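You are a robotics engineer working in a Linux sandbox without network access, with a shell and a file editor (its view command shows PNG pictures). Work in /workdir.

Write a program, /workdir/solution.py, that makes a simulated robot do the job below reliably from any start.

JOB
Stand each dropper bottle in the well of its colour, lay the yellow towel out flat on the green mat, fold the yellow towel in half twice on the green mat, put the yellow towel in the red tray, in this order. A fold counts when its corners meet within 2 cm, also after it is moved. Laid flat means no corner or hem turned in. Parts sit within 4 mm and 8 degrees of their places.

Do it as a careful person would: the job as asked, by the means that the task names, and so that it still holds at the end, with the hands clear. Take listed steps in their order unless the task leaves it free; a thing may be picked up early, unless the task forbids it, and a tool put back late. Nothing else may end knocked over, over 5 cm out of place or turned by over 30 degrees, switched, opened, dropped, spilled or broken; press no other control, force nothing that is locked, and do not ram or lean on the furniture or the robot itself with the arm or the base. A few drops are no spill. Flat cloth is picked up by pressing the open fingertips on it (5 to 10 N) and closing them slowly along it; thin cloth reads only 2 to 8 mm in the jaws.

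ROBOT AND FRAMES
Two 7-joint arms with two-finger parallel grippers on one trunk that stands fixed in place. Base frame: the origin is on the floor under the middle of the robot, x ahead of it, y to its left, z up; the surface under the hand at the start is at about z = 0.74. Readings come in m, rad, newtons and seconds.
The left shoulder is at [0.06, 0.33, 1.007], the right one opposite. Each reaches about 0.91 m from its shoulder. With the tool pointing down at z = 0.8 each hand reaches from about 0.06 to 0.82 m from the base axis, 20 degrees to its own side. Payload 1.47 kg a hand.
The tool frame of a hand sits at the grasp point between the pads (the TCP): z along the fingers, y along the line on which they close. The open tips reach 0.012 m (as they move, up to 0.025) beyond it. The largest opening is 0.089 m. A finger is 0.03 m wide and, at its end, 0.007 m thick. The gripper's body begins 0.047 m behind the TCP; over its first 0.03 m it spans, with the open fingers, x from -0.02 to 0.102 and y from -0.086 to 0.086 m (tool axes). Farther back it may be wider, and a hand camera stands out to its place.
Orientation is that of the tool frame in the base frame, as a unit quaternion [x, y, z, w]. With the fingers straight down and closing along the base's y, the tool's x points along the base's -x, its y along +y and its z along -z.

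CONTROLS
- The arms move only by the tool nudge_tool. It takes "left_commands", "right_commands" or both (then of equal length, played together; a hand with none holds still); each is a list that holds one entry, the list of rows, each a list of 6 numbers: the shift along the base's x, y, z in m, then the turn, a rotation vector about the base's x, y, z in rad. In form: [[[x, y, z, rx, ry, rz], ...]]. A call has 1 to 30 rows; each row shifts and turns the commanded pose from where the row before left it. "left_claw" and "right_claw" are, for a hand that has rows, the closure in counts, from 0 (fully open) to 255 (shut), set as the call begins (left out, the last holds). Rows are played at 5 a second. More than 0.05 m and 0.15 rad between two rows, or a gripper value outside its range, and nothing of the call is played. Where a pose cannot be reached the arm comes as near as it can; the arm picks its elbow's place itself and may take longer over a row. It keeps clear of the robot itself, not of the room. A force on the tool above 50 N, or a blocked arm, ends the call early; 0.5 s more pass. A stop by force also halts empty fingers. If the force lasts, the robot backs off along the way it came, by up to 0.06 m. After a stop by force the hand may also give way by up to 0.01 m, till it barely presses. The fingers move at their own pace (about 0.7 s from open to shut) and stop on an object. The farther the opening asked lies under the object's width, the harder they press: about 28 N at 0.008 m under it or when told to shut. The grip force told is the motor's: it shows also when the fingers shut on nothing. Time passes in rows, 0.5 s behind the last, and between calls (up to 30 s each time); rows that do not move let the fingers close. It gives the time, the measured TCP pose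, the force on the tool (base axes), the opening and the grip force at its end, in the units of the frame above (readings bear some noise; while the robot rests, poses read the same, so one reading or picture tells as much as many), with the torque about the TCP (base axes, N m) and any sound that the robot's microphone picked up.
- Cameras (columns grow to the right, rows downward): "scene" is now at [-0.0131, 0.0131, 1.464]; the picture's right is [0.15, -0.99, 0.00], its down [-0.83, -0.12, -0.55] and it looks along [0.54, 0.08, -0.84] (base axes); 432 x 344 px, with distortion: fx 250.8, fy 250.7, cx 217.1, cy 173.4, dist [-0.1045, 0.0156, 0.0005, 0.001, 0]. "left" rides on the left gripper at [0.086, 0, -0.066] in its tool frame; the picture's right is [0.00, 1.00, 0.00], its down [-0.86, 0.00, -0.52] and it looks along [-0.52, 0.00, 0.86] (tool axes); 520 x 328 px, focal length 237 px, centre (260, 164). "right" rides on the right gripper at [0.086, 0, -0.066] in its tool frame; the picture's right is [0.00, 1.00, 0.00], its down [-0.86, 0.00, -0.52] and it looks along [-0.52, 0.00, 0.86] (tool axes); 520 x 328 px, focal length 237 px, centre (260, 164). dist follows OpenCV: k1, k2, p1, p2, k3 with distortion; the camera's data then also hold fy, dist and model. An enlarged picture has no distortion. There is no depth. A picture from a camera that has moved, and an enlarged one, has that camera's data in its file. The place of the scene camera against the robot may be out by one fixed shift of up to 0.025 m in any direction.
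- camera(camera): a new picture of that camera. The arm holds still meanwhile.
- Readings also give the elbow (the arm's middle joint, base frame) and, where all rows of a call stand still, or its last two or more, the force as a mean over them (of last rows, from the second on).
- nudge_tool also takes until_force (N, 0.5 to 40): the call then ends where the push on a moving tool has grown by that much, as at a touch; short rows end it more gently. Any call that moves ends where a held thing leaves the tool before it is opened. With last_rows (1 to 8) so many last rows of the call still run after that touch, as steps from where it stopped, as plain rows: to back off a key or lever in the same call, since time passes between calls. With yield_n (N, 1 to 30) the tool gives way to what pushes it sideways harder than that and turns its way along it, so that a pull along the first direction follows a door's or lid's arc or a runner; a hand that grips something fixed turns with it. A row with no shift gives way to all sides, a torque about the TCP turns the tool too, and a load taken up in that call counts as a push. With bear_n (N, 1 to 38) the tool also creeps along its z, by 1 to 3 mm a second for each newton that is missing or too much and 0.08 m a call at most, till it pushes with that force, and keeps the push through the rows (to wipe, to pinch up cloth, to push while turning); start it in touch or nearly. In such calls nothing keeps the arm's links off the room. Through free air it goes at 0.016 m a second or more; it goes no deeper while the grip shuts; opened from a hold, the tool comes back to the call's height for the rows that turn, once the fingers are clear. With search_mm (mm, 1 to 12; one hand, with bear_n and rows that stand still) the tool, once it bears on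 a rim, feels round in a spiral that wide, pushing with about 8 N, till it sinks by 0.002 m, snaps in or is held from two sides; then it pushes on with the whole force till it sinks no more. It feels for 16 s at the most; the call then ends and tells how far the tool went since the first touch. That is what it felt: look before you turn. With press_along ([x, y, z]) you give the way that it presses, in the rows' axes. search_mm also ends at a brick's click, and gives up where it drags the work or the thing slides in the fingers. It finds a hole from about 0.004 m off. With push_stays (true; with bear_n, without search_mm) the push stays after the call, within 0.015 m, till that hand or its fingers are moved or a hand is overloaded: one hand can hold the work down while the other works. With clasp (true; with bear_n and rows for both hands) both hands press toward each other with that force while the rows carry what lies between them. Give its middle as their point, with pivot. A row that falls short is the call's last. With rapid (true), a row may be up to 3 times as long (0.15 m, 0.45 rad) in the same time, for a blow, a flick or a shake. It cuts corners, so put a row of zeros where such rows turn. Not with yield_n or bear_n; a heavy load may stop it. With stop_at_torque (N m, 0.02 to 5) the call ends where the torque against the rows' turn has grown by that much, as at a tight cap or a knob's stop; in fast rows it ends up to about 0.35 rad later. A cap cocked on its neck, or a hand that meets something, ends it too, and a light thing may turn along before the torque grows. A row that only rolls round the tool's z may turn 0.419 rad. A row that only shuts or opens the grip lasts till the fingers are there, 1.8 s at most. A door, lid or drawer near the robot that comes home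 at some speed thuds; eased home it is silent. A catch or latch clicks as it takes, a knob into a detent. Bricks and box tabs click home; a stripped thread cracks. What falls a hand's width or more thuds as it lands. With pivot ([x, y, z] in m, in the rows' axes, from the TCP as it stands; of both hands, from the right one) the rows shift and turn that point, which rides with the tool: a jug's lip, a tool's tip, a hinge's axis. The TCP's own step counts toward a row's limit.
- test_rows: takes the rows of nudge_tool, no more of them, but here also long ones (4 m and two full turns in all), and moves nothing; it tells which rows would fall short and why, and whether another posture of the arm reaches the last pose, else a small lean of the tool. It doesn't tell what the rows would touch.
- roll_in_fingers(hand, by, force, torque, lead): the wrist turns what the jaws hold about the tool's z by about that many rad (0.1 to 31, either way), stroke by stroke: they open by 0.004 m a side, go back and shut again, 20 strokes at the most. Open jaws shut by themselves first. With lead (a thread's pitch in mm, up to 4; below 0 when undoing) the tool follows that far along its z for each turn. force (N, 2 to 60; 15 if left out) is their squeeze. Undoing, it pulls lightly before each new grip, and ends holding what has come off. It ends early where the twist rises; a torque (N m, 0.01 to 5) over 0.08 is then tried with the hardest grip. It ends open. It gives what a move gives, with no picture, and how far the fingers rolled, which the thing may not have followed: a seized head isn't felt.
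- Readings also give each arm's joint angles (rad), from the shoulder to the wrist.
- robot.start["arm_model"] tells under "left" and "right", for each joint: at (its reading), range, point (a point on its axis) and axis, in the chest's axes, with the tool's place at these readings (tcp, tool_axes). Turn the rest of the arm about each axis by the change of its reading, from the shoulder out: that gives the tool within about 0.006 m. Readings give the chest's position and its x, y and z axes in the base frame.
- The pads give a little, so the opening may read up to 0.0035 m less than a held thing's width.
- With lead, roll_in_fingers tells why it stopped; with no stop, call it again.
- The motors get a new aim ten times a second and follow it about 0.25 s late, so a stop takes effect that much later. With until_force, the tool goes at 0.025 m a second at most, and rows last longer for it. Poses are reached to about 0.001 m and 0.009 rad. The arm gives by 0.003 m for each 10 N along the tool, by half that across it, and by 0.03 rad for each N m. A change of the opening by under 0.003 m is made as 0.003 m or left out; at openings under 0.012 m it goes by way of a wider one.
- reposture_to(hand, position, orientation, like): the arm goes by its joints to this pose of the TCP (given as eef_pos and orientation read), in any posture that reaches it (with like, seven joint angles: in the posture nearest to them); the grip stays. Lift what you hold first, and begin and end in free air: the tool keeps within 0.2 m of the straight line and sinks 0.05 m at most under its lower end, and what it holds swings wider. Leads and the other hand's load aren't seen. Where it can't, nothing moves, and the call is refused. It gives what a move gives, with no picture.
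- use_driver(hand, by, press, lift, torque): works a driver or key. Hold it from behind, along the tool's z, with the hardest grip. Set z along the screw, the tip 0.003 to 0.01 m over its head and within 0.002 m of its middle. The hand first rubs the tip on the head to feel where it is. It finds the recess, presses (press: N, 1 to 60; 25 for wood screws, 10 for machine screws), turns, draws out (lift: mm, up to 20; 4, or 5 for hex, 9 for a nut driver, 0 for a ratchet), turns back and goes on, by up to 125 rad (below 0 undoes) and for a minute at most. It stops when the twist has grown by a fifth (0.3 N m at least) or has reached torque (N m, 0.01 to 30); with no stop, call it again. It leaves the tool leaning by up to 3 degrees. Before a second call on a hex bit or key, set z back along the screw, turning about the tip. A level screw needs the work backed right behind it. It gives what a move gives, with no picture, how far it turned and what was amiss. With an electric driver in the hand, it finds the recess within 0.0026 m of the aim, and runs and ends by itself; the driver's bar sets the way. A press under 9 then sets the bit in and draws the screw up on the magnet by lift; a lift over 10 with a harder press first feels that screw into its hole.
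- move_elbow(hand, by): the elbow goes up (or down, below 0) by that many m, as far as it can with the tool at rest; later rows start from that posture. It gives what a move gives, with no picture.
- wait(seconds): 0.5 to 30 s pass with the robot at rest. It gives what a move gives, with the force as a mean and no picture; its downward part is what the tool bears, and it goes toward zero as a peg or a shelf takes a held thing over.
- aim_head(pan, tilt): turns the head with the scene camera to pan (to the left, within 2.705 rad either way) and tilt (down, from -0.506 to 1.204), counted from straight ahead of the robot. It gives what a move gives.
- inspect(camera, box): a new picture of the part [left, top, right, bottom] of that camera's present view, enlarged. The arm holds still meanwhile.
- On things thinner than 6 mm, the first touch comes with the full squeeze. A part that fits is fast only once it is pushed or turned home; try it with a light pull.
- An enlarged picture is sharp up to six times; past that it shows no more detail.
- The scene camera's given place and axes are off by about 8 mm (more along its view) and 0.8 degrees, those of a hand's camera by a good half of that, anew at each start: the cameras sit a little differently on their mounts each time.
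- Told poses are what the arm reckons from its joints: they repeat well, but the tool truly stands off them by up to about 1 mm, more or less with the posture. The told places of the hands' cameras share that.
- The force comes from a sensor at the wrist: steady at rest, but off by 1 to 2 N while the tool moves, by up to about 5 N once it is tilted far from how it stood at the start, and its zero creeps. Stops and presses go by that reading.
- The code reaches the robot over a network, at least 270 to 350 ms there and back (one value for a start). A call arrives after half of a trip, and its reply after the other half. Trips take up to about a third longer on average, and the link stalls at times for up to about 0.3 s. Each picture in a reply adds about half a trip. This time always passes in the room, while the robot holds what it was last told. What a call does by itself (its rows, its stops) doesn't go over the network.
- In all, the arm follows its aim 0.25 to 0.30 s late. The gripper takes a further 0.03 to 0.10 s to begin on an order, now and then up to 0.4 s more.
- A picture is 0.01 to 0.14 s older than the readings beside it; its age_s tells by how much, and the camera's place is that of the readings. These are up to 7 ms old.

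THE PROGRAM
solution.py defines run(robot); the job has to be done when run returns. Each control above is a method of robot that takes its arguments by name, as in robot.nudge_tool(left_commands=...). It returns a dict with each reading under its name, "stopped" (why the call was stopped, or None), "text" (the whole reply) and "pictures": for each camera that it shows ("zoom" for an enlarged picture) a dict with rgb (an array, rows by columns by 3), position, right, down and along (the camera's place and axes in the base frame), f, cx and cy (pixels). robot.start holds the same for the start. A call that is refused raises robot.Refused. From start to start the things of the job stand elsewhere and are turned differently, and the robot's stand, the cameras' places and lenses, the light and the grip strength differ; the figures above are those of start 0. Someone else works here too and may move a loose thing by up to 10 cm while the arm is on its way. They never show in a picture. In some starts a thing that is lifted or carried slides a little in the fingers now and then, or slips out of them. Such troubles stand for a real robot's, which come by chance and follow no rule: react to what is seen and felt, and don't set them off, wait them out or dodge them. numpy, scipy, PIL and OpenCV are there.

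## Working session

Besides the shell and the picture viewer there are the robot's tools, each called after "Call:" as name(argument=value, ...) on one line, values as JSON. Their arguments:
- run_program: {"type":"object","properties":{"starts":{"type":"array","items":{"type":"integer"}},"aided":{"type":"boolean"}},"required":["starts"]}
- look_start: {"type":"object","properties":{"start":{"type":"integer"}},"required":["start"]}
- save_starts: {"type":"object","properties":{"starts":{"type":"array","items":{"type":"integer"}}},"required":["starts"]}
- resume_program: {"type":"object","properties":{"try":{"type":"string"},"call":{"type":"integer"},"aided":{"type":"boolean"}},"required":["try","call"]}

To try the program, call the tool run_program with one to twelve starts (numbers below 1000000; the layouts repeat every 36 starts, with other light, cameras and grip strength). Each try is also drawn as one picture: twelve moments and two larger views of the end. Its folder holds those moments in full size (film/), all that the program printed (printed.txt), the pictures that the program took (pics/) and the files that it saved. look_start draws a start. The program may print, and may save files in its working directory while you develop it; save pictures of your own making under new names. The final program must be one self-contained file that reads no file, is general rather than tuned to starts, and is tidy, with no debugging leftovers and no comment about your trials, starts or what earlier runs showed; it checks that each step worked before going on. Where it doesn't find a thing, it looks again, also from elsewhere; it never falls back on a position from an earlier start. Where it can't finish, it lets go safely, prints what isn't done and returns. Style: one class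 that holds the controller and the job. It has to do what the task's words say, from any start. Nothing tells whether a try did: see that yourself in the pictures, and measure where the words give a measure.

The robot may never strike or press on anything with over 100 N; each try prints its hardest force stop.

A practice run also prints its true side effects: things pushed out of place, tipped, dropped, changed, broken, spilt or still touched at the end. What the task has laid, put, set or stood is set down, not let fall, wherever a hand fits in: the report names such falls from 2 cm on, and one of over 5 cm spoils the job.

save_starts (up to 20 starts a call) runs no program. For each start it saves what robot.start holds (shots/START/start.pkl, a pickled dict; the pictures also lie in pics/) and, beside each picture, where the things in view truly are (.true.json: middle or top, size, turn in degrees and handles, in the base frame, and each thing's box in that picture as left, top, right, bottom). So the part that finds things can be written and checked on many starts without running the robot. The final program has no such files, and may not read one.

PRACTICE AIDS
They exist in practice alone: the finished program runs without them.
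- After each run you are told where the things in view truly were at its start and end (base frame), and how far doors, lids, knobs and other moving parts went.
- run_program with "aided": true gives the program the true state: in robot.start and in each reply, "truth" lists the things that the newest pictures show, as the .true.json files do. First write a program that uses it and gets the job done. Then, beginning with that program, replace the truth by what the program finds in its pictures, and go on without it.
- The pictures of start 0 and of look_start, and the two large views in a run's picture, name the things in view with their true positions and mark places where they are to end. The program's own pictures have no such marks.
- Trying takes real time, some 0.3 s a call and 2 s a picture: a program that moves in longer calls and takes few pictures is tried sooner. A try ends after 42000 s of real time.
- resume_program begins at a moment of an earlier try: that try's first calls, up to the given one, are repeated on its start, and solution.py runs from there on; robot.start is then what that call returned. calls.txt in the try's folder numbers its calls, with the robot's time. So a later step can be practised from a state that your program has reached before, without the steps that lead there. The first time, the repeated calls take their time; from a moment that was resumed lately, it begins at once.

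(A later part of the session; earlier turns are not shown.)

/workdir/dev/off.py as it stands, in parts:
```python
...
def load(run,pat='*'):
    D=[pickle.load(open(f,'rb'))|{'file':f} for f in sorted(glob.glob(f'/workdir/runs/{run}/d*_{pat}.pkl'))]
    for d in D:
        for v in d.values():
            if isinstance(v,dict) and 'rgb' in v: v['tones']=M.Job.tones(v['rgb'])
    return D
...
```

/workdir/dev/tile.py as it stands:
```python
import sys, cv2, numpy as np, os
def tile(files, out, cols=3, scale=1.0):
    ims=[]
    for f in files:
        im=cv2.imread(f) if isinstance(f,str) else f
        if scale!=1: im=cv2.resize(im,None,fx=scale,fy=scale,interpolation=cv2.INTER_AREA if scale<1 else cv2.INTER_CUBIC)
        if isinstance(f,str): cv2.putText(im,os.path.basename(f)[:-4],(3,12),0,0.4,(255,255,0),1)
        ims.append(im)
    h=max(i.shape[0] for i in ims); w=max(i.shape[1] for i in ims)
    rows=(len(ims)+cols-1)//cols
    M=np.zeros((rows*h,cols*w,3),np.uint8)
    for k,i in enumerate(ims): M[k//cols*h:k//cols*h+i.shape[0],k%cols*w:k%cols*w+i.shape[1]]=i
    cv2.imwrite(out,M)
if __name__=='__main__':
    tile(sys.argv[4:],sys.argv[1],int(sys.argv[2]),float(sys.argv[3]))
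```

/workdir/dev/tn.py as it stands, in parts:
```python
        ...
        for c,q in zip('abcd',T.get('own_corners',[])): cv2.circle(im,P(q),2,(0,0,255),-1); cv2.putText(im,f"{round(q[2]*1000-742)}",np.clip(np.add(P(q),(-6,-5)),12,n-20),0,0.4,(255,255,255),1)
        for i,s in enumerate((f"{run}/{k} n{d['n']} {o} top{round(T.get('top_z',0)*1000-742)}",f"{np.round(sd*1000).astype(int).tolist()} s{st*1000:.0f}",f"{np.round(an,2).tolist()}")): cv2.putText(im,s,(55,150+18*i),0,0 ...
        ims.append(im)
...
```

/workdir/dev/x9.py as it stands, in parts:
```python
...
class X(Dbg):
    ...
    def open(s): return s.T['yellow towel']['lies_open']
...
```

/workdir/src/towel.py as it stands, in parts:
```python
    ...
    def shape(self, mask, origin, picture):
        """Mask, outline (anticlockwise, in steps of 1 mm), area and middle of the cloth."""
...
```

Call:
run_program(starts=[20,26,28,31,32,34,39,49,41,54,40,60], aided=true)

```text
start 20: the program ran to its end; ended at 1838 s after 919 calls; force stops 0; side effects: none; picture: runs/037_start20/film.png
truly, at the start (base frame, m): red dropper bottle middle [0.688, 0.482, 0.778], turned -65.0 degrees; orange dropper bottle middle [0.581, 0.427, 0.778], turned -103.0 degrees; yellow dropper bottle middle [0.523, 0.408, 0.778], turned -134.0 degrees; green dropper bottle middle [0.574, 0.348, 0.778], turned -70.0 degrees; teal dropper bottle middle [0.426, 0.321, 0.778], turned 29.0 degrees; blue dropper bottle middle [0.434, 0.268, 0.778], turned -7.0 degrees; purple dropper bottle middle [0.527, 0.293, 0.778], turned -106.0 degrees; pink dropper bottle middle [0.507, 0.353, 0.778], turned 117.0 degrees; brown dropper bottle middle [0.586, 0.489, 0.778], turned -110.0 degrees; black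 dropper bottle middle [0.485, 0.489, 0.778], turned 85.0 degrees; white dropper bottle middle [0.465, 0.422, 0.778], turned -110.0 degrees; yellow towel middle [0.498, -0.175, 0.76], its own corners [[0.434, -0.267, 0.741], [0.492, -0.236, 0.741], [0.519, -0.138, 0.741], [0.402, -0.15, 0.753]], 19% lying open; green mat top [0.61, 0.075, 0.742], turned -90.0 degrees; red tray top [0.762, -0.233, 0.744], turned -88.0 degrees; bottle stand middle [0.73, 0.35, 0.767], turned -90.0 degrees
truly, at the end (base frame, m): red dropper bottle middle [0.776, 0.412, 0.818], turned -97.0 degrees; orange dropper bottle middle [0.776, 0.371, 0.818], turned -103.0 degrees; yellow dropper bottle middle [0.776, 0.329, 0.818], turned -134.0 degrees; green dropper bottle middle [0.776, 0.287, 0.818], turned -70.0 degrees; teal dropper bottle middle [0.73, 0.413, 0.802], turned 31.0 degrees; blue dropper bottle middle [0.73, 0.371, 0.802], turned -7.0 degrees; purple dropper bottle middle [0.731, 0.329, 0.802], turned -106.0 degrees; pink dropper bottle middle [0.73, 0.287, 0.802], turned 117.0 degrees; brown dropper bottle middle [0.684, 0.392, 0.786], turned -142.0 degrees; black dropper bottle middle [0.684, 0.35, 0.786], turned 54.0 degrees; white dropper bottle middle [0.685, 0.308, 0.786], turned -111.0 degrees; yellow towel middle [0.689, 0.043, 0.755], its own corners [[0.722, 0.032, 0.747], [0.67, 0.082, 0.75], [0.646, -0.04, 0.758], [0.727, -0.024, 0.743]], 26% lying open; green mat top [0.61, 0.075, 0.742], turned -90.0 degrees; red tray top [0.762, -0.233, 0.744], turned -88.0 degrees

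start 26: the program ran to its end; ended at 1067 s after 524 calls; force stops 0; side effects: none; picture: runs/037_start26/film.png
truly, at the start (base frame, m): red dropper bottle middle [0.575, 0.381, 0.778], turned -31.0 degrees; orange dropper bottle middle [0.603, 0.271, 0.778], turned 176.0 degrees; yellow dropper bottle middle [0.502, 0.417, 0.778], turned -27.0 degrees; green dropper bottle middle [0.554, 0.321, 0.778], turned 110.0 degrees; teal dropper bottle middle [0.431, 0.218, 0.778], turned 120.0 degrees; blue dropper bottle middle [0.451, 0.338, 0.778], turned 155.0 degrees; purple dropper bottle middle [0.436, 0.281, 0.778], turned -152.0 degrees; pink dropper bottle middle [0.55, 0.264, 0.778], turned 28.0 degrees; brown dropper bottle middle [0.51, 0.359, 0.778], turned -84.0 degrees; black dropper bottle middle [0.425, 0.448, 0.778], turned 103.0 degrees; white dropper bottle middle [0.485, 0.275, 0.778], turned -101.0 degrees; yellow towel middle [0.519, -0.306, 0.757], its own corners [[0.445, -0.381, 0.741], [0.509, -0.351, 0.741], [0.542, -0.316, 0.794], [0.42, -0.306, 0.767]], 21% lying open; green mat top [0.61, 0.025, 0.742], turned -90.0 degrees; red tray top [0.787, -0.314, 0.744], turned -97.0 degrees; bottle stand middle [0.73, 0.3, 0.767], turned -90.0 degrees
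truly, at the end (base frame, m): red dropper bottle middle [0.776, 0.362, 0.818], turned -31.0 degrees; orange dropper bottle middle [0.776, 0.321, 0.818], turned 176.0 degrees; yellow dropper bottle middle [0.776, 0.278, 0.818], turned -57.0 degrees; green dropper bottle middle [0.776, 0.236, 0.818], turned 109.0 degrees; teal dropper bottle middle [0.73, 0.363, 0.802], turned 120.0 degrees; blue dropper bottle middle [0.73, 0.321, 0.802], turned 155.0 degrees; purple dropper bottle middle [0.73, 0.279, 0.802], turned -150.0 degrees; pink dropper bottle middle [0.73, 0.237, 0.802], turned 28.0 degrees; brown dropper bottle middle [0.684, 0.342, 0.786], turned -84.0 degrees; black dropper bottle middle [0.684, 0.3, 0.786], turned 84.0 degrees; white dropper bottle middle [0.685, 0.258, 0.786], turned -102.0 degrees; yellow towel middle [0.788, -0.311, 0.748], its own corners [[0.862, -0.251, 0.745], [0.859, -0.245, 0.757], [0.863, -0.247, 0.756], [0.861, -0.244, 0.747]], 26% lying open; green mat top [0.61, 0.025, 0.742], turned -90.0 degrees; red tray top [0.787, -0.315, 0.744], turned -97.0 degrees

start 28: the program ran to its end; ended at 1700 s after 836 calls; force stops 0; side effects: none; picture: runs/037_start28/film.png
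truly, at the start (base frame, m): red dropper bottle middle [0.47, 0.243, 0.778], turned -88.0 degrees; orange dropper bottle middle [0.433, 0.295, 0.778], turned -161.0 degrees; yellow dropper bottle middle [0.421, 0.243, 0.778], turned 4.0 degrees; green dropper bottle middle [0.6, 0.355, 0.778], turned -38.0 degrees; teal dropper bottle middle [0.498, 0.397, 0.778], turned 18.0 degrees; blue dropper bottle middle [0.707, 0.439, 0.778], turned 170.0 degrees; purple dropper bottle middle [0.623, 0.238, 0.778], turned 91.0 degrees; pink dropper bottle middle [0.606, 0.295, 0.778], turned 96.0 degrees; brown dropper bottle middle [0.501, 0.301, 0.778], turned -172.0 degrees; black dropper bottle middle [0.549, 0.291, 0.778], turned -159.0 degrees; white dropper bottle middle [0.561, 0.436, 0.778], turned -87.0 degrees; yellow towel middle [0.501, -0.275, 0.761], its own corners [[0.412, -0.342, 0.742], [0.477, -0.334, 0.748], [0.528, -0.228, 0.741], [0.402, -0.266, 0.77]], 19% lying open; green mat top [0.61, 0.025, 0.742], turned -90.0 degrees; red tray top [0.786, -0.314, 0.744], turned -92.0 degrees; bottle stand middle [0.73, 0.3, 0.767], turned -90.0 degrees
truly, at the end (base frame, m): red dropper bottle middle [0.776, 0.363, 0.818], turned -87.0 degrees; orange dropper bottle middle [0.776, 0.32, 0.818], turned 14.0 degrees; yellow dropper bottle middle [0.776, 0.279, 0.818], turned 34.0 degrees; green dropper bottle middle [0.776, 0.237, 0.818], turned -37.0 degrees; teal dropper bottle middle [0.73, 0.363, 0.802], turned 18.0 degrees; blue dropper bottle middle [0.729, 0.321, 0.802], turned 141.0 degrees; purple dropper bottle middle [0.73, 0.278, 0.802], turned 91.0 degrees; pink dropper bottle middle [0.73, 0.236, 0.802], turned 97.0 degrees; brown dropper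 bottle middle [0.684, 0.341, 0.786], turned -172.0 degrees; black dropper bottle middle [0.684, 0.299, 0.786], turned -161.0 degrees; white dropper bottle middle [0.684, 0.256, 0.786], turned -119.0 degrees; yellow towel middle [0.719, 0.006, 0.754], its own corners [[0.793, -0.121, 0.744], [0.745, 0.104, 0.756], [0.8, 0.148, 0.743], [0.715, -0.124, 0.744]], 31% lying open; green mat top [0.61, 0.025, 0.742], turned -90.0 degrees; red tray top [0.786, -0.314, 0.744], turned -92.0 degrees

start 31: the program ran to its end; ended at 2008 s after 955 calls; force stops 0; side effects: none; picture: runs/037_start31/film.png
truly, at the start (base frame, m): red dropper bottle middle [0.463, 0.421, 0.778], turned 119.0 degrees; orange dropper bottle middle [0.516, 0.343, 0.778], turned 14.0 degrees; yellow dropper bottle middle [0.621, 0.259, 0.778], turned -103.0 degrees; green dropper bottle middle [0.406, 0.401, 0.778], turned 172.0 degrees; teal dropper bottle middle [0.779, 0.438, 0.778], turned 8.0 degrees; blue dropper bottle middle [0.584, 0.353, 0.778], turned 28.0 degrees; purple dropper bottle middle [0.645, 0.421, 0.778], turned -163.0 degrees; pink dropper bottle middle [0.473, 0.261, 0.778], turned 43.0 degrees; brown dropper bottle middle [0.408, 0.232, 0.778], turned -45.0 degrees; black dropper bottle middle [0.559, 0.221, 0.778], turned 73.0 degrees; white dropper bottle middle [0.536, 0.28, 0.778], turned -161.0 degrees; yellow towel middle [0.514, -0.235, 0.754], its own corners [[0.457, -0.339, 0.741], [0.519, -0.309, 0.745], [0.52, -0.147, 0.743], [0.418, -0.261, 0.747]], 27% lying open; green mat top [0.61, 0.025, 0.742], turned -90.0 degrees; red tray top [0.819, -0.286, 0.744], turned -58.0 degrees
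truly, at the end (base frame, m): red dropper bottle middle [0.776, 0.363, 0.818], turned 89.0 degrees; orange dropper bottle middle [0.776, 0.322, 0.818], turned 14.0 degrees; yellow dropper bottle middle [0.776, 0.28, 0.818], turned -103.0 degrees; green dropper bottle middle [0.776, 0.237, 0.818], turned 23.0 degrees; teal dropper bottle middle [0.73, 0.363, 0.802], turned -22.0 degrees; blue dropper bottle middle [0.73, 0.322, 0.802], turned 28.0 degrees; purple dropper bottle middle [0.73, 0.278, 0.802], turned -133.0 degrees; pink dropper bottle middle [0.73, 0.237, 0.802], turned 44.0 degrees; brown dropper bottle middle [0.684, 0.342, 0.786], turned -45.0 degrees; black dropper bottle middle [0.684, 0.3, 0.786], turned 73.0 degrees; white dropper bottle middle [0.684, 0.258, 0.786], turned -160.0 degrees; yellow towel middle [0.636, -0.01, 0.756], its own corners [[0.668, 0.063, 0.744], [0.569, 0.028, 0.743], [0.719, -0.071, 0.752], [0.587, -0.076, 0.744]], 28% lying open; green mat top [0.61, 0.025, 0.742], turned -90.0 degrees; red tray top [0.819, -0.286, 0.744], turned -58.0 degrees

start 32: the program ran to its end; ended at 1666 s after 838 calls; force stops 0; side effects: none; picture: runs/037_start32/film.png
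truly, at the start (base frame, m): red dropper bottle middle [0.52, 0.441, 0.778], turned 153.0 degrees; orange dropper bottle middle [0.383, 0.41, 0.778], turned 88.0 degrees; yellow dropper bottle middle [0.479, 0.311, 0.778], turned 21.0 degrees; green dropper bottle middle [0.315, 0.252, 0.778], turned -94.0 degrees; teal dropper bottle middle [0.516, 0.258, 0.778], turned -118.0 degrees; blue dropper bottle middle [0.595, 0.429, 0.778], turned 140.0 degrees; purple dropper bottle middle [0.462, 0.254, 0.778], turned 1.0 degrees; pink dropper bottle middle [0.37, 0.287, 0.778], turned -167.0 degrees; brown dropper bottle middle [0.445, 0.411, 0.778], turned -44.0 degrees; black dropper bottle middle [0.415, 0.346, 0.778], turned -77.0 degrees; white dropper bottle middle [0.362, 0.358, 0.778], turned 32.0 degrees; yellow towel middle [0.417, -0.265, 0.762], its own corners [[0.324, -0.328, 0.741], [0.392, -0.325, 0.741], [0.43, -0.227, 0.741], [0.32, -0.264, 0.755]], 18% lying open; green mat top [0.51, 0.025, 0.742], turned -90.0 degrees; red tray top [0.752, -0.288, 0.744], turned -69.0 degrees; bottle stand middle [0.63, 0.3, 0.767], turned -90.0 degrees; red tray middle [0.752, -0.288, 0.754], turned -69.0 degrees
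truly, at the end (base frame, m): red dropper bottle middle [0.676, 0.363, 0.818], turned 122.0 degrees; orange dropper bottle middle [0.676, 0.321, 0.818], turned 90.0 degrees; yellow dropper bottle middle [0.676, 0.279, 0.818], turned 19.0 degrees; green dropper bottle middle [0.676, 0.237, 0.818], turned 176.0 degrees; teal dropper bottle middle [0.63, 0.363, 0.802], turned -117.0 degrees; blue dropper bottle middle [0.631, 0.321, 0.802], turned 109.0 degrees; purple dropper bottle middle [0.63, 0.279, 0.802], turned 0.0 degrees; pink dropper bottle middle [0.631, 0.237, 0.802], turned -168.0 degrees; brown dropper bottle middle [0.584, 0.342, 0.786], turned -43.0 degrees; black dropper bottle middle [0.584, 0.3, 0.786], turned -77.0 degrees; white dropper bottle middle [0.584, 0.258, 0.786], turned 31.0 degrees; yellow towel middle [0.457, 0.037, 0.75], its own corners [[0.402, -0.108, 0.743], [0.318, 0.163, 0.748], [0.545, 0.168, 0.745], [0.589, -0.063, 0.743]], 71% lying open; green mat top [0.51, 0.025, 0.742], turned -90.0 degrees; red tray top [0.752, -0.288, 0.744], turned -68.0 degrees; bottle stand middle [0.63, 0.3, 0.767], turned -90.0 degrees

start 34: the program ran to its end; ended at 1634 s after 850 calls; force stops 0; side effects: dropper black on the floor; picture: runs/037_start34/film.png
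truly, at the start (base frame, m): red dropper bottle middle [0.404, 0.493, 0.778], turned 61.0 degrees; orange dropper bottle middle [0.484, 0.361, 0.778], turned 179.0 degrees; yellow dropper bottle middle [0.392, 0.418, 0.778], turned -2.0 degrees; green dropper bottle middle [0.465, 0.463, 0.778], turned 149.0 degrees; teal dropper bottle middle [0.513, 0.308, 0.778], turned 145.0 degrees; blue dropper bottle middle [0.575, 0.328, 0.778], turned 180.0 degrees; purple dropper bottle middle [0.614, 0.489, 0.778], turned 35.0 degrees; pink dropper bottle middle [0.366, 0.281, 0.778], turned 14.0 degrees; brown dropper bottle middle [0.562, 0.378, 0.778], turned 127.0 degrees; black dropper bottle middle [0.337, 0.391, 0.778], turned -144.0 degrees; white dropper bottle middle [0.44, 0.399, 0.778], turned -113.0 degrees; yellow towel middle [0.453, -0.206, 0.758], its own corners [[0.376, -0.297, 0.741], [0.45, -0.272, 0.747], [0.483, -0.152, 0.741], [0.355, -0.215, 0.773]], 23% lying open; green mat top [0.56, 0.075, 0.742], turned -90.0 degrees; red tray top [0.797, -0.246, 0.744], turned -67.0 degrees; bottle stand middle [0.68, 0.35, 0.767], turned -90.0 degrees
truly, at the end (base frame, m): red dropper bottle middle [0.726, 0.413, 0.818], turned -4.0 degrees; orange dropper bottle middle [0.726, 0.371, 0.818], turned 179.0 degrees; yellow dropper bottle middle [0.726, 0.329, 0.818], turned -2.0 degrees; green dropper bottle middle [0.726, 0.287, 0.818], turned 148.0 degrees; teal dropper bottle middle [0.68, 0.413, 0.802], turned 145.0 degrees; blue dropper bottle middle [0.68, 0.371, 0.802], turned 179.0 degrees; purple dropper bottle middle [0.68, 0.329, 0.802], turned 4.0 degrees; pink dropper bottle middle [0.68, 0.287, 0.802], turned -16.0 degrees; brown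 dropper bottle middle [0.634, 0.392, 0.786], turned 125.0 degrees; black dropper bottle middle [0.105, 0.232, 0.013], turned 83.0 degrees; white dropper bottle middle [0.634, 0.308, 0.786], turned -113.0 degrees; yellow towel middle [0.453, -0.206, 0.758], its own corners [[0.376, -0.297, 0.741], [0.45, -0.272, 0.747], [0.483, -0.152, 0.741], [0.355, -0.215, 0.773]], 23% lying open; green mat top [0.56, 0.075, 0.742], turned -90.0 degrees; red tray top [0.797, -0.246, 0.744], turned -67.0 degrees
Not done: standing the bottles in their wells
Not done: laying the towel flat
Not done: the first fold
Not done: the second fold
Not done: putting the towel in the tray

start 39: the program ran to its end; ended at 1693 s after 836 calls; force stops 0; side effects: none; picture: runs/037_start39/film.png
truly, at the start (base frame, m): red dropper bottle middle [0.637, 0.43, 0.778], turned 75.0 degrees; orange dropper bottle middle [0.332, 0.297, 0.778], turned -13.0 degrees; yellow dropper bottle middle [0.333, 0.414, 0.778], turned -136.0 degrees; green dropper bottle middle [0.338, 0.246, 0.778], turned 53.0 degrees; teal dropper bottle middle [0.525, 0.245, 0.778], turned 69.0 degrees; blue dropper bottle middle [0.337, 0.358, 0.778], turned 118.0 degrees; purple dropper bottle middle [0.514, 0.328, 0.778], turned -27.0 degrees; pink dropper bottle middle [0.391, 0.246, 0.778], turned 159.0 degrees; brown dropper bottle middle [0.464, 0.357, 0.778], turned 56.0 degrees; black dropper bottle middle [0.465, 0.283, 0.778], turned -74.0 degrees; white dropper bottle middle [0.466, 0.417, 0.778], turned -85.0 degrees; yellow towel middle [0.404, -0.219, 0.758], its own corners [[0.319, -0.287, 0.741], [0.387, -0.262, 0.741], [0.424, -0.241, 0.792], [0.327, -0.19, 0.755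]], 19% lying open; green mat top [0.51, 0.025, 0.742], turned -90.0 degrees; red tray top [0.65, -0.285, 0.744], turned -90.0 degrees; bottle stand middle [0.63, 0.3, 0.767], turned -90.0 degrees; red tray middle [0.65, -0.285, 0.754], turned -90.0 degrees
truly, at the end (base frame, m): red dropper bottle middle [0.676, 0.363, 0.818], turned 43.0 degrees; orange dropper bottle middle [0.676, 0.321, 0.818], turned -74.0 degrees; yellow dropper bottle middle [0.676, 0.279, 0.818], turned -103.0 degrees; green dropper bottle middle [0.676, 0.236, 0.818], turned 23.0 degrees; teal dropper bottle middle [0.63, 0.363, 0.802], turned 68.0 degrees; blue dropper bottle middle [0.63, 0.321, 0.802], turned 117.0 degrees; purple dropper bottle middle [0.63, 0.278, 0.802], turned -26.0 degrees; pink dropper bottle middle [0.63, 0.237, 0.802], turned 159.0 degrees; brown dropper bottle middle [0.584, 0.341, 0.786], turned 56.0 degrees; black dropper bottle middle [0.584, 0.299, 0.786], turned -74.0 degrees; white dropper bottle middle [0.584, 0.258, 0.786], turned -116.0 degrees; yellow towel middle [0.473, 0.013, 0.746], its own corners [[0.592, 0.161, 0.752], [0.596, -0.118, 0.743], [0.378, -0.124, 0.743], [0.376, 0.15, 0.75]], 71% lying open; green mat top [0.51, 0.025, 0.742], turned -90.0 degrees; red tray top [0.65, -0.285, 0.744], turned -90.0 degrees; bottle stand middle [0.63, 0.3, 0.767], turned -90.0 degrees
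solution.py:2024: RuntimeWarning: invalid value encountered in arccos
  f=Job.aim_at_bottle(s,w); s.say(f"aim {NAMES[w]} "+('NONE' if f is None else f"err {mm((f-s.tb(w)[0])[:2])} moved {mm((f-s.feet[w])[:2])}")+f" tilt {np.arccos(-s.pose('left')[2,2]):.2f}"); return f

start 49: the program ran to its end; ended at 1785 s after 899 calls; force stops 0; side effects: none; picture: runs/037_start49/film.png
truly, at the start (base frame, m): red dropper bottle middle [0.597, 0.308, 0.778], turned -44.0 degrees; orange dropper bottle middle [0.472, 0.395, 0.778], turned 26.0 degrees; yellow dropper bottle middle [0.623, 0.373, 0.778], turned -38.0 degrees; green dropper bottle middle [0.623, 0.489, 0.778], turned 30.0 degrees; teal dropper bottle middle [0.675, 0.34, 0.778], turned -117.0 degrees; blue dropper bottle middle [0.492, 0.302, 0.778], turned -127.0 degrees; purple dropper bottle middle [0.493, 0.471, 0.778], turned 89.0 degrees; pink dropper bottle middle [0.538, 0.376, 0.778], turned -64.0 degrees; brown dropper bottle middle [0.615, 0.426, 0.778], turned -27.0 degrees; black dropper bottle middle [0.567, 0.49, 0.778], turned 2.0 degrees; white dropper bottle middle [0.664, 0.425, 0.778], turned 143.0 degrees; yellow towel middle [0.568, -0.209, 0.757], its own corners [[0.484, -0.278, 0.741], [0.549, -0.254, 0.741], [0.61, -0.249, 0.744], [0.485, -0.185, 0.757]], 23% lying open; green mat top [0.66, 0.075, 0.742], turned -90.0 degrees; red tray top [0.877, -0.232, 0.744], turned -72.0 degrees
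truly, at the end (base frame, m): red dropper bottle middle [0.826, 0.413, 0.818], turned -41.0 degrees; orange dropper bottle middle [0.826, 0.371, 0.818], turned 56.0 degrees; yellow dropper bottle middle [0.826, 0.329, 0.818], turned -36.0 degrees; green dropper bottle middle [0.826, 0.287, 0.818], turned 0.0 degrees; teal dropper bottle middle [0.78, 0.412, 0.802], turned -117.0 degrees; blue dropper bottle middle [0.78, 0.37, 0.802], turned -127.0 degrees; purple dropper bottle middle [0.78, 0.328, 0.802], turned 59.0 degrees; pink dropper bottle middle [0.78, 0.286, 0.802], turned -64.0 degrees; brown dropper bottle middle [0.734, 0.391, 0.786], turned -26.0 degrees; black dropper bottle middle [0.734, 0.35, 0.786], turned -29.0 degrees; white dropper bottle middle [0.734, 0.307, 0.786], turned 143.0 degrees; yellow towel middle [0.633, 0.063, 0.745], its own corners [[0.494, -0.089, 0.754], [0.49, 0.199, 0.743], [0.777, 0.21, 0.744], [0.781, -0.072, 0.754]], 96% lying open; green mat top [0.66, 0.075, 0.742], turned -90.0 degrees; red tray top [0.879, -0.231, 0.744], turned -72.0 degrees

start 41: the program ran to its end; ended at 1801 s after 900 calls; force stops 0; side effects: none; picture: runs/037_start41/film.png
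truly, at the start (base frame, m): red dropper bottle middle [0.216, 0.239, 0.778], turned -6.0 degrees; orange dropper bottle middle [0.244, 0.368, 0.778], turned -54.0 degrees; yellow dropper bottle middle [0.309, 0.412, 0.778], turned 176.0 degrees; green dropper bottle middle [0.374, 0.357, 0.778], turned 13.0 degrees; teal dropper bottle middle [0.537, 0.418, 0.778], turned -140.0 degrees; blue dropper bottle middle [0.209, 0.302, 0.778], turned -87.0 degrees; purple dropper bottle middle [0.369, 0.254, 0.778], turned 15.0 degrees; pink dropper bottle middle [0.421, 0.389, 0.778], turned -73.0 degrees; brown dropper bottle middle [0.315, 0.345, 0.778], turned 62.0 degrees; black dropper bottle middle [0.427, 0.32, 0.778], turned -160.0 degrees; white dropper bottle middle [0.285, 0.289, 0.778], turned -49.0 degrees; yellow towel middle [0.317, -0.28, 0.756], its own corners [[0.242, -0.353, 0.741], [0.305, -0.321, 0.741], [0.329, -0.268, 0.79], [0.219, -0.265, 0.747]], 20% lying open; green mat top [0.41, 0.025, 0.742], turned -90.0 degrees; red tray top [0.58, -0.315, 0.744], turned -95.0 degrees; bottle stand middle [0.53, 0.3, 0.767], turned -90.0 degrees; red tray middle [0.58, -0.315, 0.754], turned -95.0 degrees
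truly, at the end (base frame, m): red dropper bottle middle [0.576, 0.363, 0.818], turned 27.0 degrees; orange dropper bottle middle [0.575, 0.321, 0.818], turned -173.0 degrees; yellow dropper bottle middle [0.576, 0.278, 0.818], turned -151.0 degrees; green dropper bottle middle [0.576, 0.237, 0.818], turned 42.0 degrees; teal dropper bottle middle [0.531, 0.363, 0.802], turned 23.0 degrees; blue dropper bottle middle [0.53, 0.321, 0.802], turned -65.0 degrees; purple dropper bottle middle [0.53, 0.279, 0.802], turned 104.0 degrees; pink dropper bottle middle [0.531, 0.237, 0.802], turned -75.0 degrees; brown dropper bottle middle [0.484, 0.341, 0.786], turned 95.0 degrees; black dropper bottle middle [0.484, 0.3, 0.786], turned -161.0 degrees; white dropper bottle middle [0.484, 0.258, 0.786], turned -138.0 degrees; yellow towel middle [0.336, 0.025, 0.751], its own corners [[0.482, -0.036, 0.765], [0.253, -0.136, 0.743], [0.344, 0.139, 0.743], [0.35, 0.156, 0.767]], 56% lying open; green mat top [0.41, 0.025, 0.742], turned -90.0 degrees; red tray top [0.58, -0.315, 0.744], turned -95.0 degrees; bottle stand middle [0.53, 0.3, 0.767], turned -90.0 degrees

start 54: the program ran to its end; ended at 1856 s after 916 calls; force stops 0; side effects: none; picture: runs/037_start54/film.png
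truly, at the start (base frame, m): red dropper bottle middle [0.531, 0.238, 0.778], turned 178.0 degrees; orange dropper bottle middle [0.829, 0.432, 0.778], turned -26.0 degrees; yellow dropper bottle middle [0.616, 0.286, 0.778], turned 35.0 degrees; green dropper bottle middle [0.548, 0.354, 0.778], turned 46.0 degrees; teal dropper bottle middle [0.731, 0.243, 0.778], turned 147.0 degrees; blue dropper bottle middle [0.602, 0.37, 0.778], turned -133.0 degrees; purple dropper bottle middle [0.672, 0.252, 0.778], turned 179.0 degrees; pink dropper bottle middle [0.704, 0.383, 0.778], turned -146.0 degrees; brown dropper bottle middle [0.568, 0.434, 0.778], turned 23.0 degrees; black dropper bottle middle [0.675, 0.304, 0.778], turned -168.0 degrees; white dropper bottle middle [0.758, 0.415, 0.778], turned 171.0 degrees; yellow towel middle [0.61, -0.271, 0.758], its own corners [[0.53, -0.353, 0.741], [0.611, -0.285, 0.741], [0.617, -0.291, 0.797], [0.512, -0.256, 0.741]], 21% lying open; green mat top [0.71, 0.025, 0.742], turned -90.0 degrees; red tray top [0.896, -0.296, 0.744], turned -82.0 degrees
truly, at the end (base frame, m): red dropper bottle middle [0.875, 0.363, 0.818], turned 179.0 degrees; orange dropper bottle middle [0.876, 0.321, 0.818], turned -56.0 degrees; yellow dropper bottle middle [0.876, 0.279, 0.818], turned 35.0 degrees; green dropper bottle middle [0.876, 0.237, 0.818], turned 46.0 degrees; teal dropper bottle middle [0.83, 0.364, 0.802], turned 147.0 degrees; blue dropper bottle middle [0.83, 0.321, 0.802], turned -133.0 degrees; purple dropper bottle middle [0.83, 0.28, 0.802], turned 179.0 degrees; pink dropper bottle middle [0.83, 0.237, 0.802], turned -146.0 degrees; brown dropper bottle middle [0.784, 0.342, 0.786], turned -7.0 degrees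; black dropper bottle middle [0.784, 0.299, 0.786], turned -168.0 degrees; white dropper bottle middle [0.785, 0.258, 0.786], turned 142.0 degrees; yellow towel middle [0.648, 0.041, 0.746], its own corners [[0.528, 0.186, 0.744], [0.612, -0.085, 0.743], [0.788, -0.106, 0.743], [0.778, 0.177, 0.743]], 79% lying open; green mat top [0.71, 0.025, 0.742], turned -90.0 degrees; red tray top [0.896, -0.296, 0.744], turned -82.0 degrees

start 40: the program ran to its end; ended at 1547 s after 762 calls; force stops 0; side effects: none; picture: runs/037_start40/film.png
truly, at the start (base frame, m): red dropper bottle middle [0.649, 0.422, 0.778], turned 78.0 degrees; orange dropper bottle middle [0.68, 0.325, 0.778], turned 135.0 degrees; yellow dropper bottle middle [0.558, 0.332, 0.778], turned -135.0 degrees; green dropper bottle middle [0.763, 0.532, 0.778], turned -2.0 degrees; teal dropper bottle middle [0.56, 0.489, 0.778], turned 125.0 degrees; blue dropper bottle middle [0.588, 0.433, 0.778], turned -115.0 degrees; purple dropper bottle middle [0.478, 0.491, 0.778], turned 53.0 degrees; pink dropper bottle middle [0.468, 0.336, 0.778], turned 138.0 degrees; brown dropper bottle middle [0.638, 0.495, 0.778], turned 138.0 degrees; black dropper bottle middle [0.49, 0.388, 0.778], turned 178.0 degrees; white dropper bottle middle [0.584, 0.557, 0.778], turned 120.0 degrees; yellow towel middle [0.57, -0.155, 0.758], its own corners [[0.481, -0.218, 0.741], [0.548, -0.2, 0.741], [0.58, -0.161, 0.785], [0.488, -0.13, 0.77]], 21% lying open; green mat top [0.66, 0.125, 0.742], turned -90.0 degrees; red tray top [0.841, -0.21, 0.744], turned -76.0 degrees
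truly, at the end (base frame, m): red dropper bottle middle [0.826, 0.463, 0.818], turned 79.0 degrees; orange dropper bottle middle [0.827, 0.421, 0.818], turned 132.0 degrees; yellow dropper bottle middle [0.826, 0.379, 0.818], turned -135.0 degrees; green dropper bottle middle [0.826, 0.337, 0.818], turned -32.0 degrees; teal dropper bottle middle [0.78, 0.463, 0.802], turned 125.0 degrees; blue dropper bottle middle [0.78, 0.42, 0.802], turned -114.0 degrees; purple dropper bottle middle [0.781, 0.379, 0.802], turned 53.0 degrees; pink dropper bottle middle [0.78, 0.336, 0.802], turned 139.0 degrees; brown dropper bottle middle [0.734, 0.442, 0.786], turned 138.0 degrees; black dropper bottle middle [0.734, 0.4, 0.786], turned 178.0 degrees; white dropper bottle middle [0.734, 0.357, 0.786], turned 96.0 degrees; yellow towel middle [0.655, 0.115, 0.744], its own corners [[0.514, -0.033, 0.753], [0.786, -0.004, 0.743], [0.795, 0.27, 0.743], [0.51, 0.25, 0.751]], 97% lying open; green mat top [0.66, 0.125, 0.742], turned -90.0 degrees; red tray top [0.841, -0.21, 0.744], turned -76.0 degrees

start 60: the program ran to its end; ended at 1438 s after 761 calls; force stops 2, the hardest at 62 N; side effects: none; picture: runs/037_start60/film.png
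truly, at the start (base frame, m): red dropper bottle middle [0.449, 0.436, 0.778], turned 125.0 degrees; orange dropper bottle middle [0.359, 0.538, 0.778], turned 147.0 degrees; yellow dropper bottle middle [0.531, 0.358, 0.778], turned -101.0 degrees; green dropper bottle middle [0.332, 0.328, 0.778], turned 136.0 degrees; teal dropper bottle middle [0.437, 0.32, 0.778], turned -118.0 degrees; blue dropper bottle middle [0.456, 0.533, 0.778], turned -124.0 degrees; purple dropper bottle middle [0.326, 0.381, 0.778], turned 135.0 degrees; pink dropper bottle middle [0.376, 0.473, 0.778], turned 169.0 degrees; brown dropper bottle middle [0.423, 0.484, 0.778], turned -7.0 degrees; black dropper bottle middle [0.586, 0.536, 0.778], turned 54.0 degrees; white dropper bottle middle [0.483, 0.376, 0.778], turned 79.0 degrees; yellow towel middle [0.385, -0.158, 0.757], its own corners [[0.324, -0.256, 0.741], [0.387, -0.231, 0.741], [0.402, -0.121, 0.741], [0.292, -0.133, 0.741]], 23% lying open; green mat top [0.51, 0.125, 0.742], turned -90.0 degrees; red tray top [0.772, -0.169, 0.744], turned -57.0 degrees; bottle stand middle [0.63, 0.4, 0.767], turned -90.0 degrees; red tray middle [0.772, -0.169, 0.754], turned -57.0 degrees
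truly, at the end (base frame, m): red dropper bottle middle [0.676, 0.463, 0.818], turned 98.0 degrees; orange dropper bottle middle [0.675, 0.421, 0.818], turned -3.0 degrees; yellow dropper bottle middle [0.676, 0.379, 0.818], turned -101.0 degrees; green dropper bottle middle [0.676, 0.336, 0.818], turned 136.0 degrees; teal dropper bottle middle [0.63, 0.463, 0.802], turned -118.0 degrees; blue dropper bottle middle [0.63, 0.421, 0.802], turned -152.0 degrees; purple dropper bottle middle [0.63, 0.379, 0.802], turned 136.0 degrees; pink dropper bottle middle [0.63, 0.337, 0.802], turned 169.0 degrees; black dropper bottle middle [0.583, 0.4, 0.786], turned 23.0 degrees; white dropper bottle middle [0.584, 0.358, 0.786], turned 79.0 degrees; yellow towel middle [0.385, -0.158, 0.757], its own corners [[0.324, -0.256, 0.741], [0.387, -0.231, 0.741], [0.402, -0.121, 0.741], [0.292, -0.133, 0.741]], 23% lying open; green mat top [0.51, 0.125, 0.742], turned -90.0 degrees; red tray top [0.772, -0.169, 0.744], turned -57.0 degrees
Not done: standing the bottles in their wells
Not done: laying the towel flat
Not done: the first fold
Not done: the second fold
Not done: putting the towel in the tray
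```

```bash
cd /workdir; cat dev/sq.py; cat dev/lg.sh; python3 dev/sq.py 037 20 26 28 31 32 39 49 41 54 40
```

```text
"one-line action/open sequence: sq.py RUN k.."
import re,sys
for k in sys.argv[2:]:
    out=[]
    for l in open(f'/workdir/runs/{sys.argv[1]}_start{k}/log.txt'):
        m=re.match(r'\[(\d+) [^\]]*\] (.*)',l)
        if not m: continue
        n,t=m.groups()
        if t.startswith('seen area'):
            o=re.search(r'open ([\d.]+) top ([\d.]+) gaps \[(.*)\]',t); e=re.search(r'est (\[.*?\])',t)
            g=[int(x) for x in o.group(3).split(',')] if o else [0]*6
            out.append((f"{round(float(o.group(1))*100)}" if o else '?')+('F' if 'FLAT' in t else 'O' if 'OPEN' in t else '')+(f"(e{e.group(1)[1:-1]} t{g[-1] if g[-1]<200 else g[1]})" if e else ''))
        elif t.startswith('SPREAD'): p=t.split(); out.append(f"S{'+' if p[-1][0]!='-' else '-'}{p[1]}{p[2]}")
        elif t.startswith('SLIDE True'): out.append('sl' if re.search(r', -?0.0\]',t) else 'ctr')
        elif 'FAILED' in t: out.append('x')
        elif re.match('IRON|FOLD|CARRY|NEATEN|BRUSH|STOW|TRAIL|FETCH|DONE|BOTTLES|seen NONE|  laid|  ridge False|  lost|  no plan',t): out.append(t.split(' bias')[0].split(' | ')[0].strip().replace(' True',''))
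    print(k+':',' '.join(out)); print()
#!/bin/bash
# compact log: lg.sh RUN k...
r=$1; shift
for k in "$@"; do echo "== $k"; grep -v '^   (\|^   plan' /workdir/runs/${r}_start$k/log.txt | awk '/DONE/{print;exit}{print}' | sed -E 's/^\[([0-9]+) t=[0-9]+ r=[0-9]+\]/\1/; s/seen area/see/; s/ F\[[^]]*\]//g; s/, /,/g; s/pinch True calls [0-9]+/p/; s/ top [0-9.]+//; s/stray /s/; s/blunt /b/' | sed -E "s/np.float64//g; s/array//g; s/\{.name.*//" | cut -c1-${W:-150}; done
20: x x BOTTLES 19 S+c82d1 33 S-b0a1 67 S+b1c1 88 sl 96 ctr 99F FOLD1 50(e4, 11 t8) FOLD2 28(e13 t16) NEATEN 28(e22 t22) NEATEN 28(e24 t22) NEATEN 28(e31 t26) S+b142d197 31 S-a1d3 37 S+c12d0 60 S+b4c48 69 S-a6d1 77 sl 92 S+b3c1 90 sl 98O ctr 100F FOLD1 49(e5, 7 t9) FOLD2 28(e59 t57) S+a137d192 28 S-c89d1 26

26: BOTTLES 21 S+c93d4 28 S-b1a3 28 S-b64a2 64 S+c21d1 89 sl 95 ctr 97 ctr 96 S-b2a2 91 sl 100O ctr 100F FOLD1 50(e5, 3 t7) FOLD2 25(e2 t15) NEATEN 26(e3 t14) STOW 26(e6 t14)

28: x BOTTLES 19 S+c55d3 33 S-b3a3 55 S+c4d64 77 S-b1a2 88 sl 96 ctr 98O ctr 100F FOLD1 49(e3, 5 t7) FOLD2 26(e13 t21) NEATEN 26(e13 t18) STOW 26(e14 t19) STOW 27(e17 t22) STOW 27(e19 t24) STOW 28(e24 t27) S+d135b196 30 S-c2a1 30 S+c2c123 x 22 S+d30d118 37 S-c2d3 34 S+b83d86 31 S-c8a2 31

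31: x BOTTLES 27 S+c54a3 23 S-c56b24 30 S+d1a1 38 S+d0a1 75 S-c6b3 90 sl 98F FOLD1 49(e5, 3 t7) FOLD2 ridge False calls 6 22(e t183) S+c2b136 41 S-a2b81 x 30 S+b1d1 42 S+b21d0 41 S-a2c1 34 S+b40d47 40 S-a1c1 28

32: BOTTLES 18 S+a1c93 34 S-a2d3 73 S+c1d1 97O ctr 99F FOLD1 50(e11, 5 t16) FOLD2 26(e22 t27) NEATEN 27(e25 t31) NEATEN 27(e21 t32) NEATEN 27(e27 t34) S+b194b133 31 S+b123a2 44 S+a1d1 51 S-a14c3 33 S+d1c6 35 S-a2c1 42 S+a1d44 x 23 S+a57d37 29 S-b1c35 76 S+b3a13 70 S+c4b2 69 S+b22a4 71

39: BOTTLES 19 S-c97a3 16 S+b1a13 28 S-c1a3 38 S+b1a8 51 S-c0a0 46 S+b2a2 44 S+c2b1 78 sl 84 S-d6a2 x 22 S-d44a0 28 S+b4a1 32 S-d2a2 63 S+c1b3 69 S-d5a3 85 sl 87 S+d4c28 85 sl 90 S+a4d4 72 S+d1c2 71

49: BOTTLES 23 S+a7c54 27 S-d3c80 29 S+a1c42 42 S-a2b3 91 sl 98O ctr 98F FOLD1 50(e3, 8 t8) FOLD2 26(e4 t23) NEATEN 27(e22 t21) NEATEN 27(e25 t22) NEATEN 28(e24 t21) S+b196b143 30 TRAIL False TRAIL 30 S+b144d180 28 S-c1a105 22 S+c2b5 24 S+b2a13 81 sl 96 ctr 94 ctr 98F FOLD1 51(e5, 8 t20) S-b1a3 50 S+b75a1 45 S-c2d3 96

41: x x x x BOTTLES 20 S+c87d1 21 S-c64a1 40 S+b2a1 44 S-c0a2 42 S+c1b2 93 sl 100O ctr 100F FOLD1 51(e7, 4 t13) FOLD2 27(e14 t24) NEATEN 27(e14 t24) NEATEN 28(e22 t32) NEATEN 28(e22 t32) S+a191d136 x 15 S+b106c43 x 21 S+d1a109 x 19 S+c65b40 32 S-d28a2 42 S+c92b4 56

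54: BOTTLES 21 S+d2a3 39 S-c42a2 41 S+c6d1 83 sl 91 sl 94 ctr 89 sl 94 ctr 96 sl 97 S+d4a3 91 sl 96 ctr 98 ctr 96 sl 99 sl 100 S-c2b6 93 sl 98O ctr 99F FOLD1 49(e4, 4 t12) FOLD2 29(e51 t54) S-c1b133 x 30 S+c35a36 30 S-d1a42 29 S+c11a35 36 S-c5d0 63 S+a5b5 71 S-d30c1 75 S+a38b14 79

40: BOTTLES 21 S+c92a4 26 S-c2a1 36 S+d1a2 53 S+c1d2 94 sl 97F FOLD1 49(e10, 3 t8) FOLD2 ridge False calls 6 28(e t193) S+c1d120 x 18 S-a74c103 x 19 S+a47b21 29 S-a0b85 x 26 S+a42b62 33 S-d36b106 48 S+a5b89 57 S-a6d11 x 23 S+c1d34 40 S+d43a3 68 S-c9b24 80 sl 96 ctr 97
```

```bash
cd /workdir; cat dev/tc.py; python3 dev/tc.py 037 2>&1 | cut -c1-170; for k in 20 26 28 31 32 49 41 54 40; do grep -h "ridge \|spine " runs/037_start$k/log.txt | sed -E 's/F\[[^]]*\]//g; s/\[[0-9.-]+, [0-9.-]+, [0-9.-]+\]//g; s/ t=[0-9]+ r=[0-9]+//; s/  +/ /g' | tr '\n' ';'; echo " <- $k"; done
```

```text
"corner components after each fold: tc.py RUN"
from off import *
I=lambda v:str(np.round(np.asarray(v)*1000).astype(int).tolist()).replace(' ','')
for run in sorted(glob.glob(f'/workdir/runs/{sys.argv[1]}_start*')):
    order=None; out=[]; last=None
    for f in sorted(glob.glob(run+'/d*_towel.pkl')):
        d=pickle.load(open(f,'rb')); t=d['truth'].get('yellow towel')
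        if not t: continue
        C=np.array(t['own_corners']); E=C[:,:2]-C[:,:2].mean(0); D=np.linalg.norm(C[:,None]-C,axis=2); g=np.sort(D[np.triu_indices(4,1)])
        if t['lies_open']>0.9: order=[int((E@v).argmax()) for v in ([1,1],[-1,1],[-1,-1],[1,-1])]; last='F'
        elif order and last=='F' and g[1]<0.03 and g[2]>0.25: C=C[order]; out.append(f"H b-a{I((C[0]-C[1])[:2])} c-d{I((C[3]-C[2])[:2])} z{I(C[:,2]-.742)}"); last='H'
        elif order and last=='H' and g[-1]<0.12: C=C[order]; E=C-C[1:3].mean(0); out.append(f"Q {g[-1]*1000:.0f} short{I(-E[:,1])} x{I(E[:,0])} z{I(C[:,2]-.742)} top {t['top_z']}"); last='Q'
        else: last=None
    if out: print(os.path.basename(run)[-7:],' | '.join(out[:4]))
start20 H b-a[2,6] c-d[3,7] z[1,1,1,2] | Q 16 short[9,0,0,16] x[6,-1,2,1] z[6,3,1,1] top 0.761 | H b-a[0,2] c-d[1,7] z[5,1,3,8] | Q 57 short[-3,-2,3,48] x[-4,-2,2,22] z[8
start26 H b-a[1,0] c-d[1,1] z[8,6,1,8] | Q 15 short[1,-1,1,11] x[3,2,-2,-3] z[10,9,3,1] top 0.766
start28 H b-a[1,-1] c-d[5,1] z[6,1,15,20] | Q 21 short[8,-1,1,20] x[9,3,-2,5] z[11,4,1,1] top 0.762
start31 H b-a[-2,1] c-d[1,3] z[3,1,1,7]
start32 H b-a[-1,-12] c-d[1,-2] z[19,8,1,2] | Q 27 short[19,1,-1,13] x[9,2,-2,-3] z[20,13,5,1] top 0.766
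start40 H b-a[3,-7] c-d[-1,1] z[3,1,1,3]
start41 H b-a[-1,-7] c-d[1,-2] z[12,1,2,4] | Q 24 short[13,2,-2,8] x[7,7,-7,-8] z[13,1,1,1] top 0.758
start49 H b-a[1,2] c-d[0,8] z[3,1,1,3] | Q 23 short[4,-1,1,22] x[-1,1,-1,1] z[6,2,1,1] top 0.767 | H b-a[1,-2] c-d[-7,12] z[5,4,1,15]
start54 H b-a[1,-1] c-d[-3,5] z[3,1,1,11] | Q 54 short[14,11,-11,16] x[21,20,-20,-32] z[1,1,4,1] top 0.769
[522] ridge True calls 3 | l w0.0036 | r w0.0039;[543] spine False lean 0.00 | r w0.002;[558] spine False lean 0.00 | r w0.002;[571] spine False lean 0.00 | r w0.0025;[843] ridge True calls 6 | l w0.0045 | r w0.0039; <- 20
[478] ridge True calls 3 | l w0.0053 | r w0.0035;[497] spine True lean 0.00 | r w0.0047;[514] spine True lean 0.30 | r w0.0035; <- 26
[519] ridge True calls 3 | l w0.004 | r w0.004;[541] spine True lean 0.00 | r w0.004;[558] spine False lean 0.30 | r w0.0016;[576] spine False lean 0.30 | r w0.0;[594] spine False lean 0.30 | r w0.0;[611] spine False lean 0.30 | r w0.0; <- 28
[729] ridge False calls 6 | l w0.0695 | r w0.0041; <- 31
[413] ridge True calls 3 | l w0.0038 | r w0.0035;[435] spine False lean 0.00 | r w0.0026;[450] spine False lean 0.00 | r w0.0026;[465] spine False lean 0.00 | r w0.0; <- 32
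[487] ridge True calls 3 | l w0.004 | r w0.0036;[511] spine False lean 0.00 | r w0.0021;[526] spine False lean 0.00 | r w0.0025;[540] spine False lean 0.00 | r w0.0021; <- 49
[695] ridge True calls 6 | l w0.0052 | r w0.004;[714] spine True lean 0.00 | r w0.0029;[729] spine False lean 0.00 | r w0.0023; <- 41
[658] ridge True calls 6 | l w0.0045 | r w0.0032; <- 54
[403] ridge False calls 6 | l w0.0703 | r w0.002; <- 40
```

```bash
cd /workdir/dev; cat off.py | head -40; cat > tq.py <<'EOF'
"sheet of the views after each second fold"
from off import *
ims=[]
for k in sys.argv[2:]:
    n=0; last=None
    for f in sorted(glob.glob(f'/workdir/runs/{sys.argv[1]}_start{k}/d*_towel.pkl')):
        d=pickle.load(open(f,'rb')); t=d['towel']; o=d['truth']['yellow towel']['lies_open']
        if last and 0.47<last<0.53 and o<0.32 and t['area']<0.033 and prev>0.95:
            im=np.ascontiguousarray(t['picture']['rgb']); h,w=im.shape[:2]; im=im[:,w//2-int(h*0.6):w//2+int(h*0.6)]; im=cv2.resize(im,(390,325)); cv2.putText(im,f"{k} n{d['n']}",(4,18),0,0.6,(255,255,255),2); ims.append(im)
        prev=last or 0; last=o
while len(ims)%4: ims.append(ims[0]*0)
cv2.imwrite('v.png',np.vstack([np.hstack(ims[i:i+4]) for i in range(0,len(ims),4)])[...,::-1])
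EOF
python3 tq.py 037 20 26 28 32 49 41 54 31 40
```

```text
"offline helpers"
import sys,pickle,types,numpy as np,cv2,glob,json,os
sys.path.insert(0,'/workdir/dev')
from tile import tile
def module():
    parts=[p for p in ('head','core','vision','survey','bottles','towel','fold','tail') if os.path.exists(f'/workdir/src/{p}.py')]
    m=types.ModuleType('sol'); exec(compile(''.join(open(f'/workdir/src/{p}.py').read() for p in parts),'sol','exec'),m.__dict__); return m
M=module()
def job(k=3):
    r=types.SimpleNamespace(start=pickle.load(open(f'/workdir/shots/{k}/start.pkl','rb')),Refused=Exception)
    r.camera=lambda camera: dict(r.start)
    return M.Job(r)
def things(k):
    T={}
    for cam in ('scene','left','right'):
        for t in json.load(open(f'/workdir/shots/{k}/pics/000_{cam}.true.json'))['things']: T.setdefault(t['name'],{}).update(t)
    return T
def load(run,pat='*'):
    D=[pickle.load(open(f,'rb'))|{'file':f} for f in sorted(glob.glob(f'/workdir/runs/{run}/d*_{pat}.pkl'))]
    for d in D:
        for v in d.values():
            if isinstance(v,dict) and 'rgb' in v: v['tones']=M.Job.tones(v['rgb'])
    return D
def bgr(p): return np.ascontiguousarray(p['rgb'][...,::-1])
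def show(ims,cols=3,scale=1.0): tile(ims,'/workdir/dev/v.png',cols,scale)
def draw(j,t,corners=None,c=None,half=0.22,marks=(),text=''):
    c=j.mat if c is None else c
    pts=j.grid(c,half,0.001,j.mat_z+0.002); im=np.nan_to_num(j.sample(t['picture'],pts))[::-1,::-1,::-1].astype(np.uint8).copy(); n=im.shape[0]
    P=lambda p: (int(round(n-1-(p[1]-pts[0,0,1])*1000)),int(round(n-1-(p[0]-pts[0,0,0])*1000)))
    for p in t['outline'][::6]: cv2.circle(im,P(p),0,(255,0,255),-1)
    for x in j.tips(t):
        cv2.line(im,P(x['place']-0.004*j.towards(x['inward'])),P(x['place']-0.012*j.towards(x['inward'])),(255,255,255),1); cv2.putText(im,'%d'%min(9,x['rating']*10),P(x['place']-0.022*j.towards(x['inward'])+[-.004,.004]),0,0.4,(255,255,255),1)
    for i,p in enumerate(corners if corners is not None else []): cv2.circle(im,P(p),3,(0,0,255),1); cv2.putText(im,'abcd'[i],P(np.array(p[:2])+[0,-.005]),0,0.4,(0,0,255),1)
    for p in marks: cv2.circle(im,P(p),9,(255,128,0),1)
    cv2.putText(im,text,(3,14),0,0.45,(255,255,255),1)
    return im
def pics(run,cam='*'):
    out={}
    for f in sorted(glob.glob(f'/workdir/runs/{run}/pics/*_{cam}.png')):
        p=json.load(open(f[:-3]+'json')); p['rgb']=cv2.imread(f)[...,::-1].copy(); told=np.eye(4)
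```

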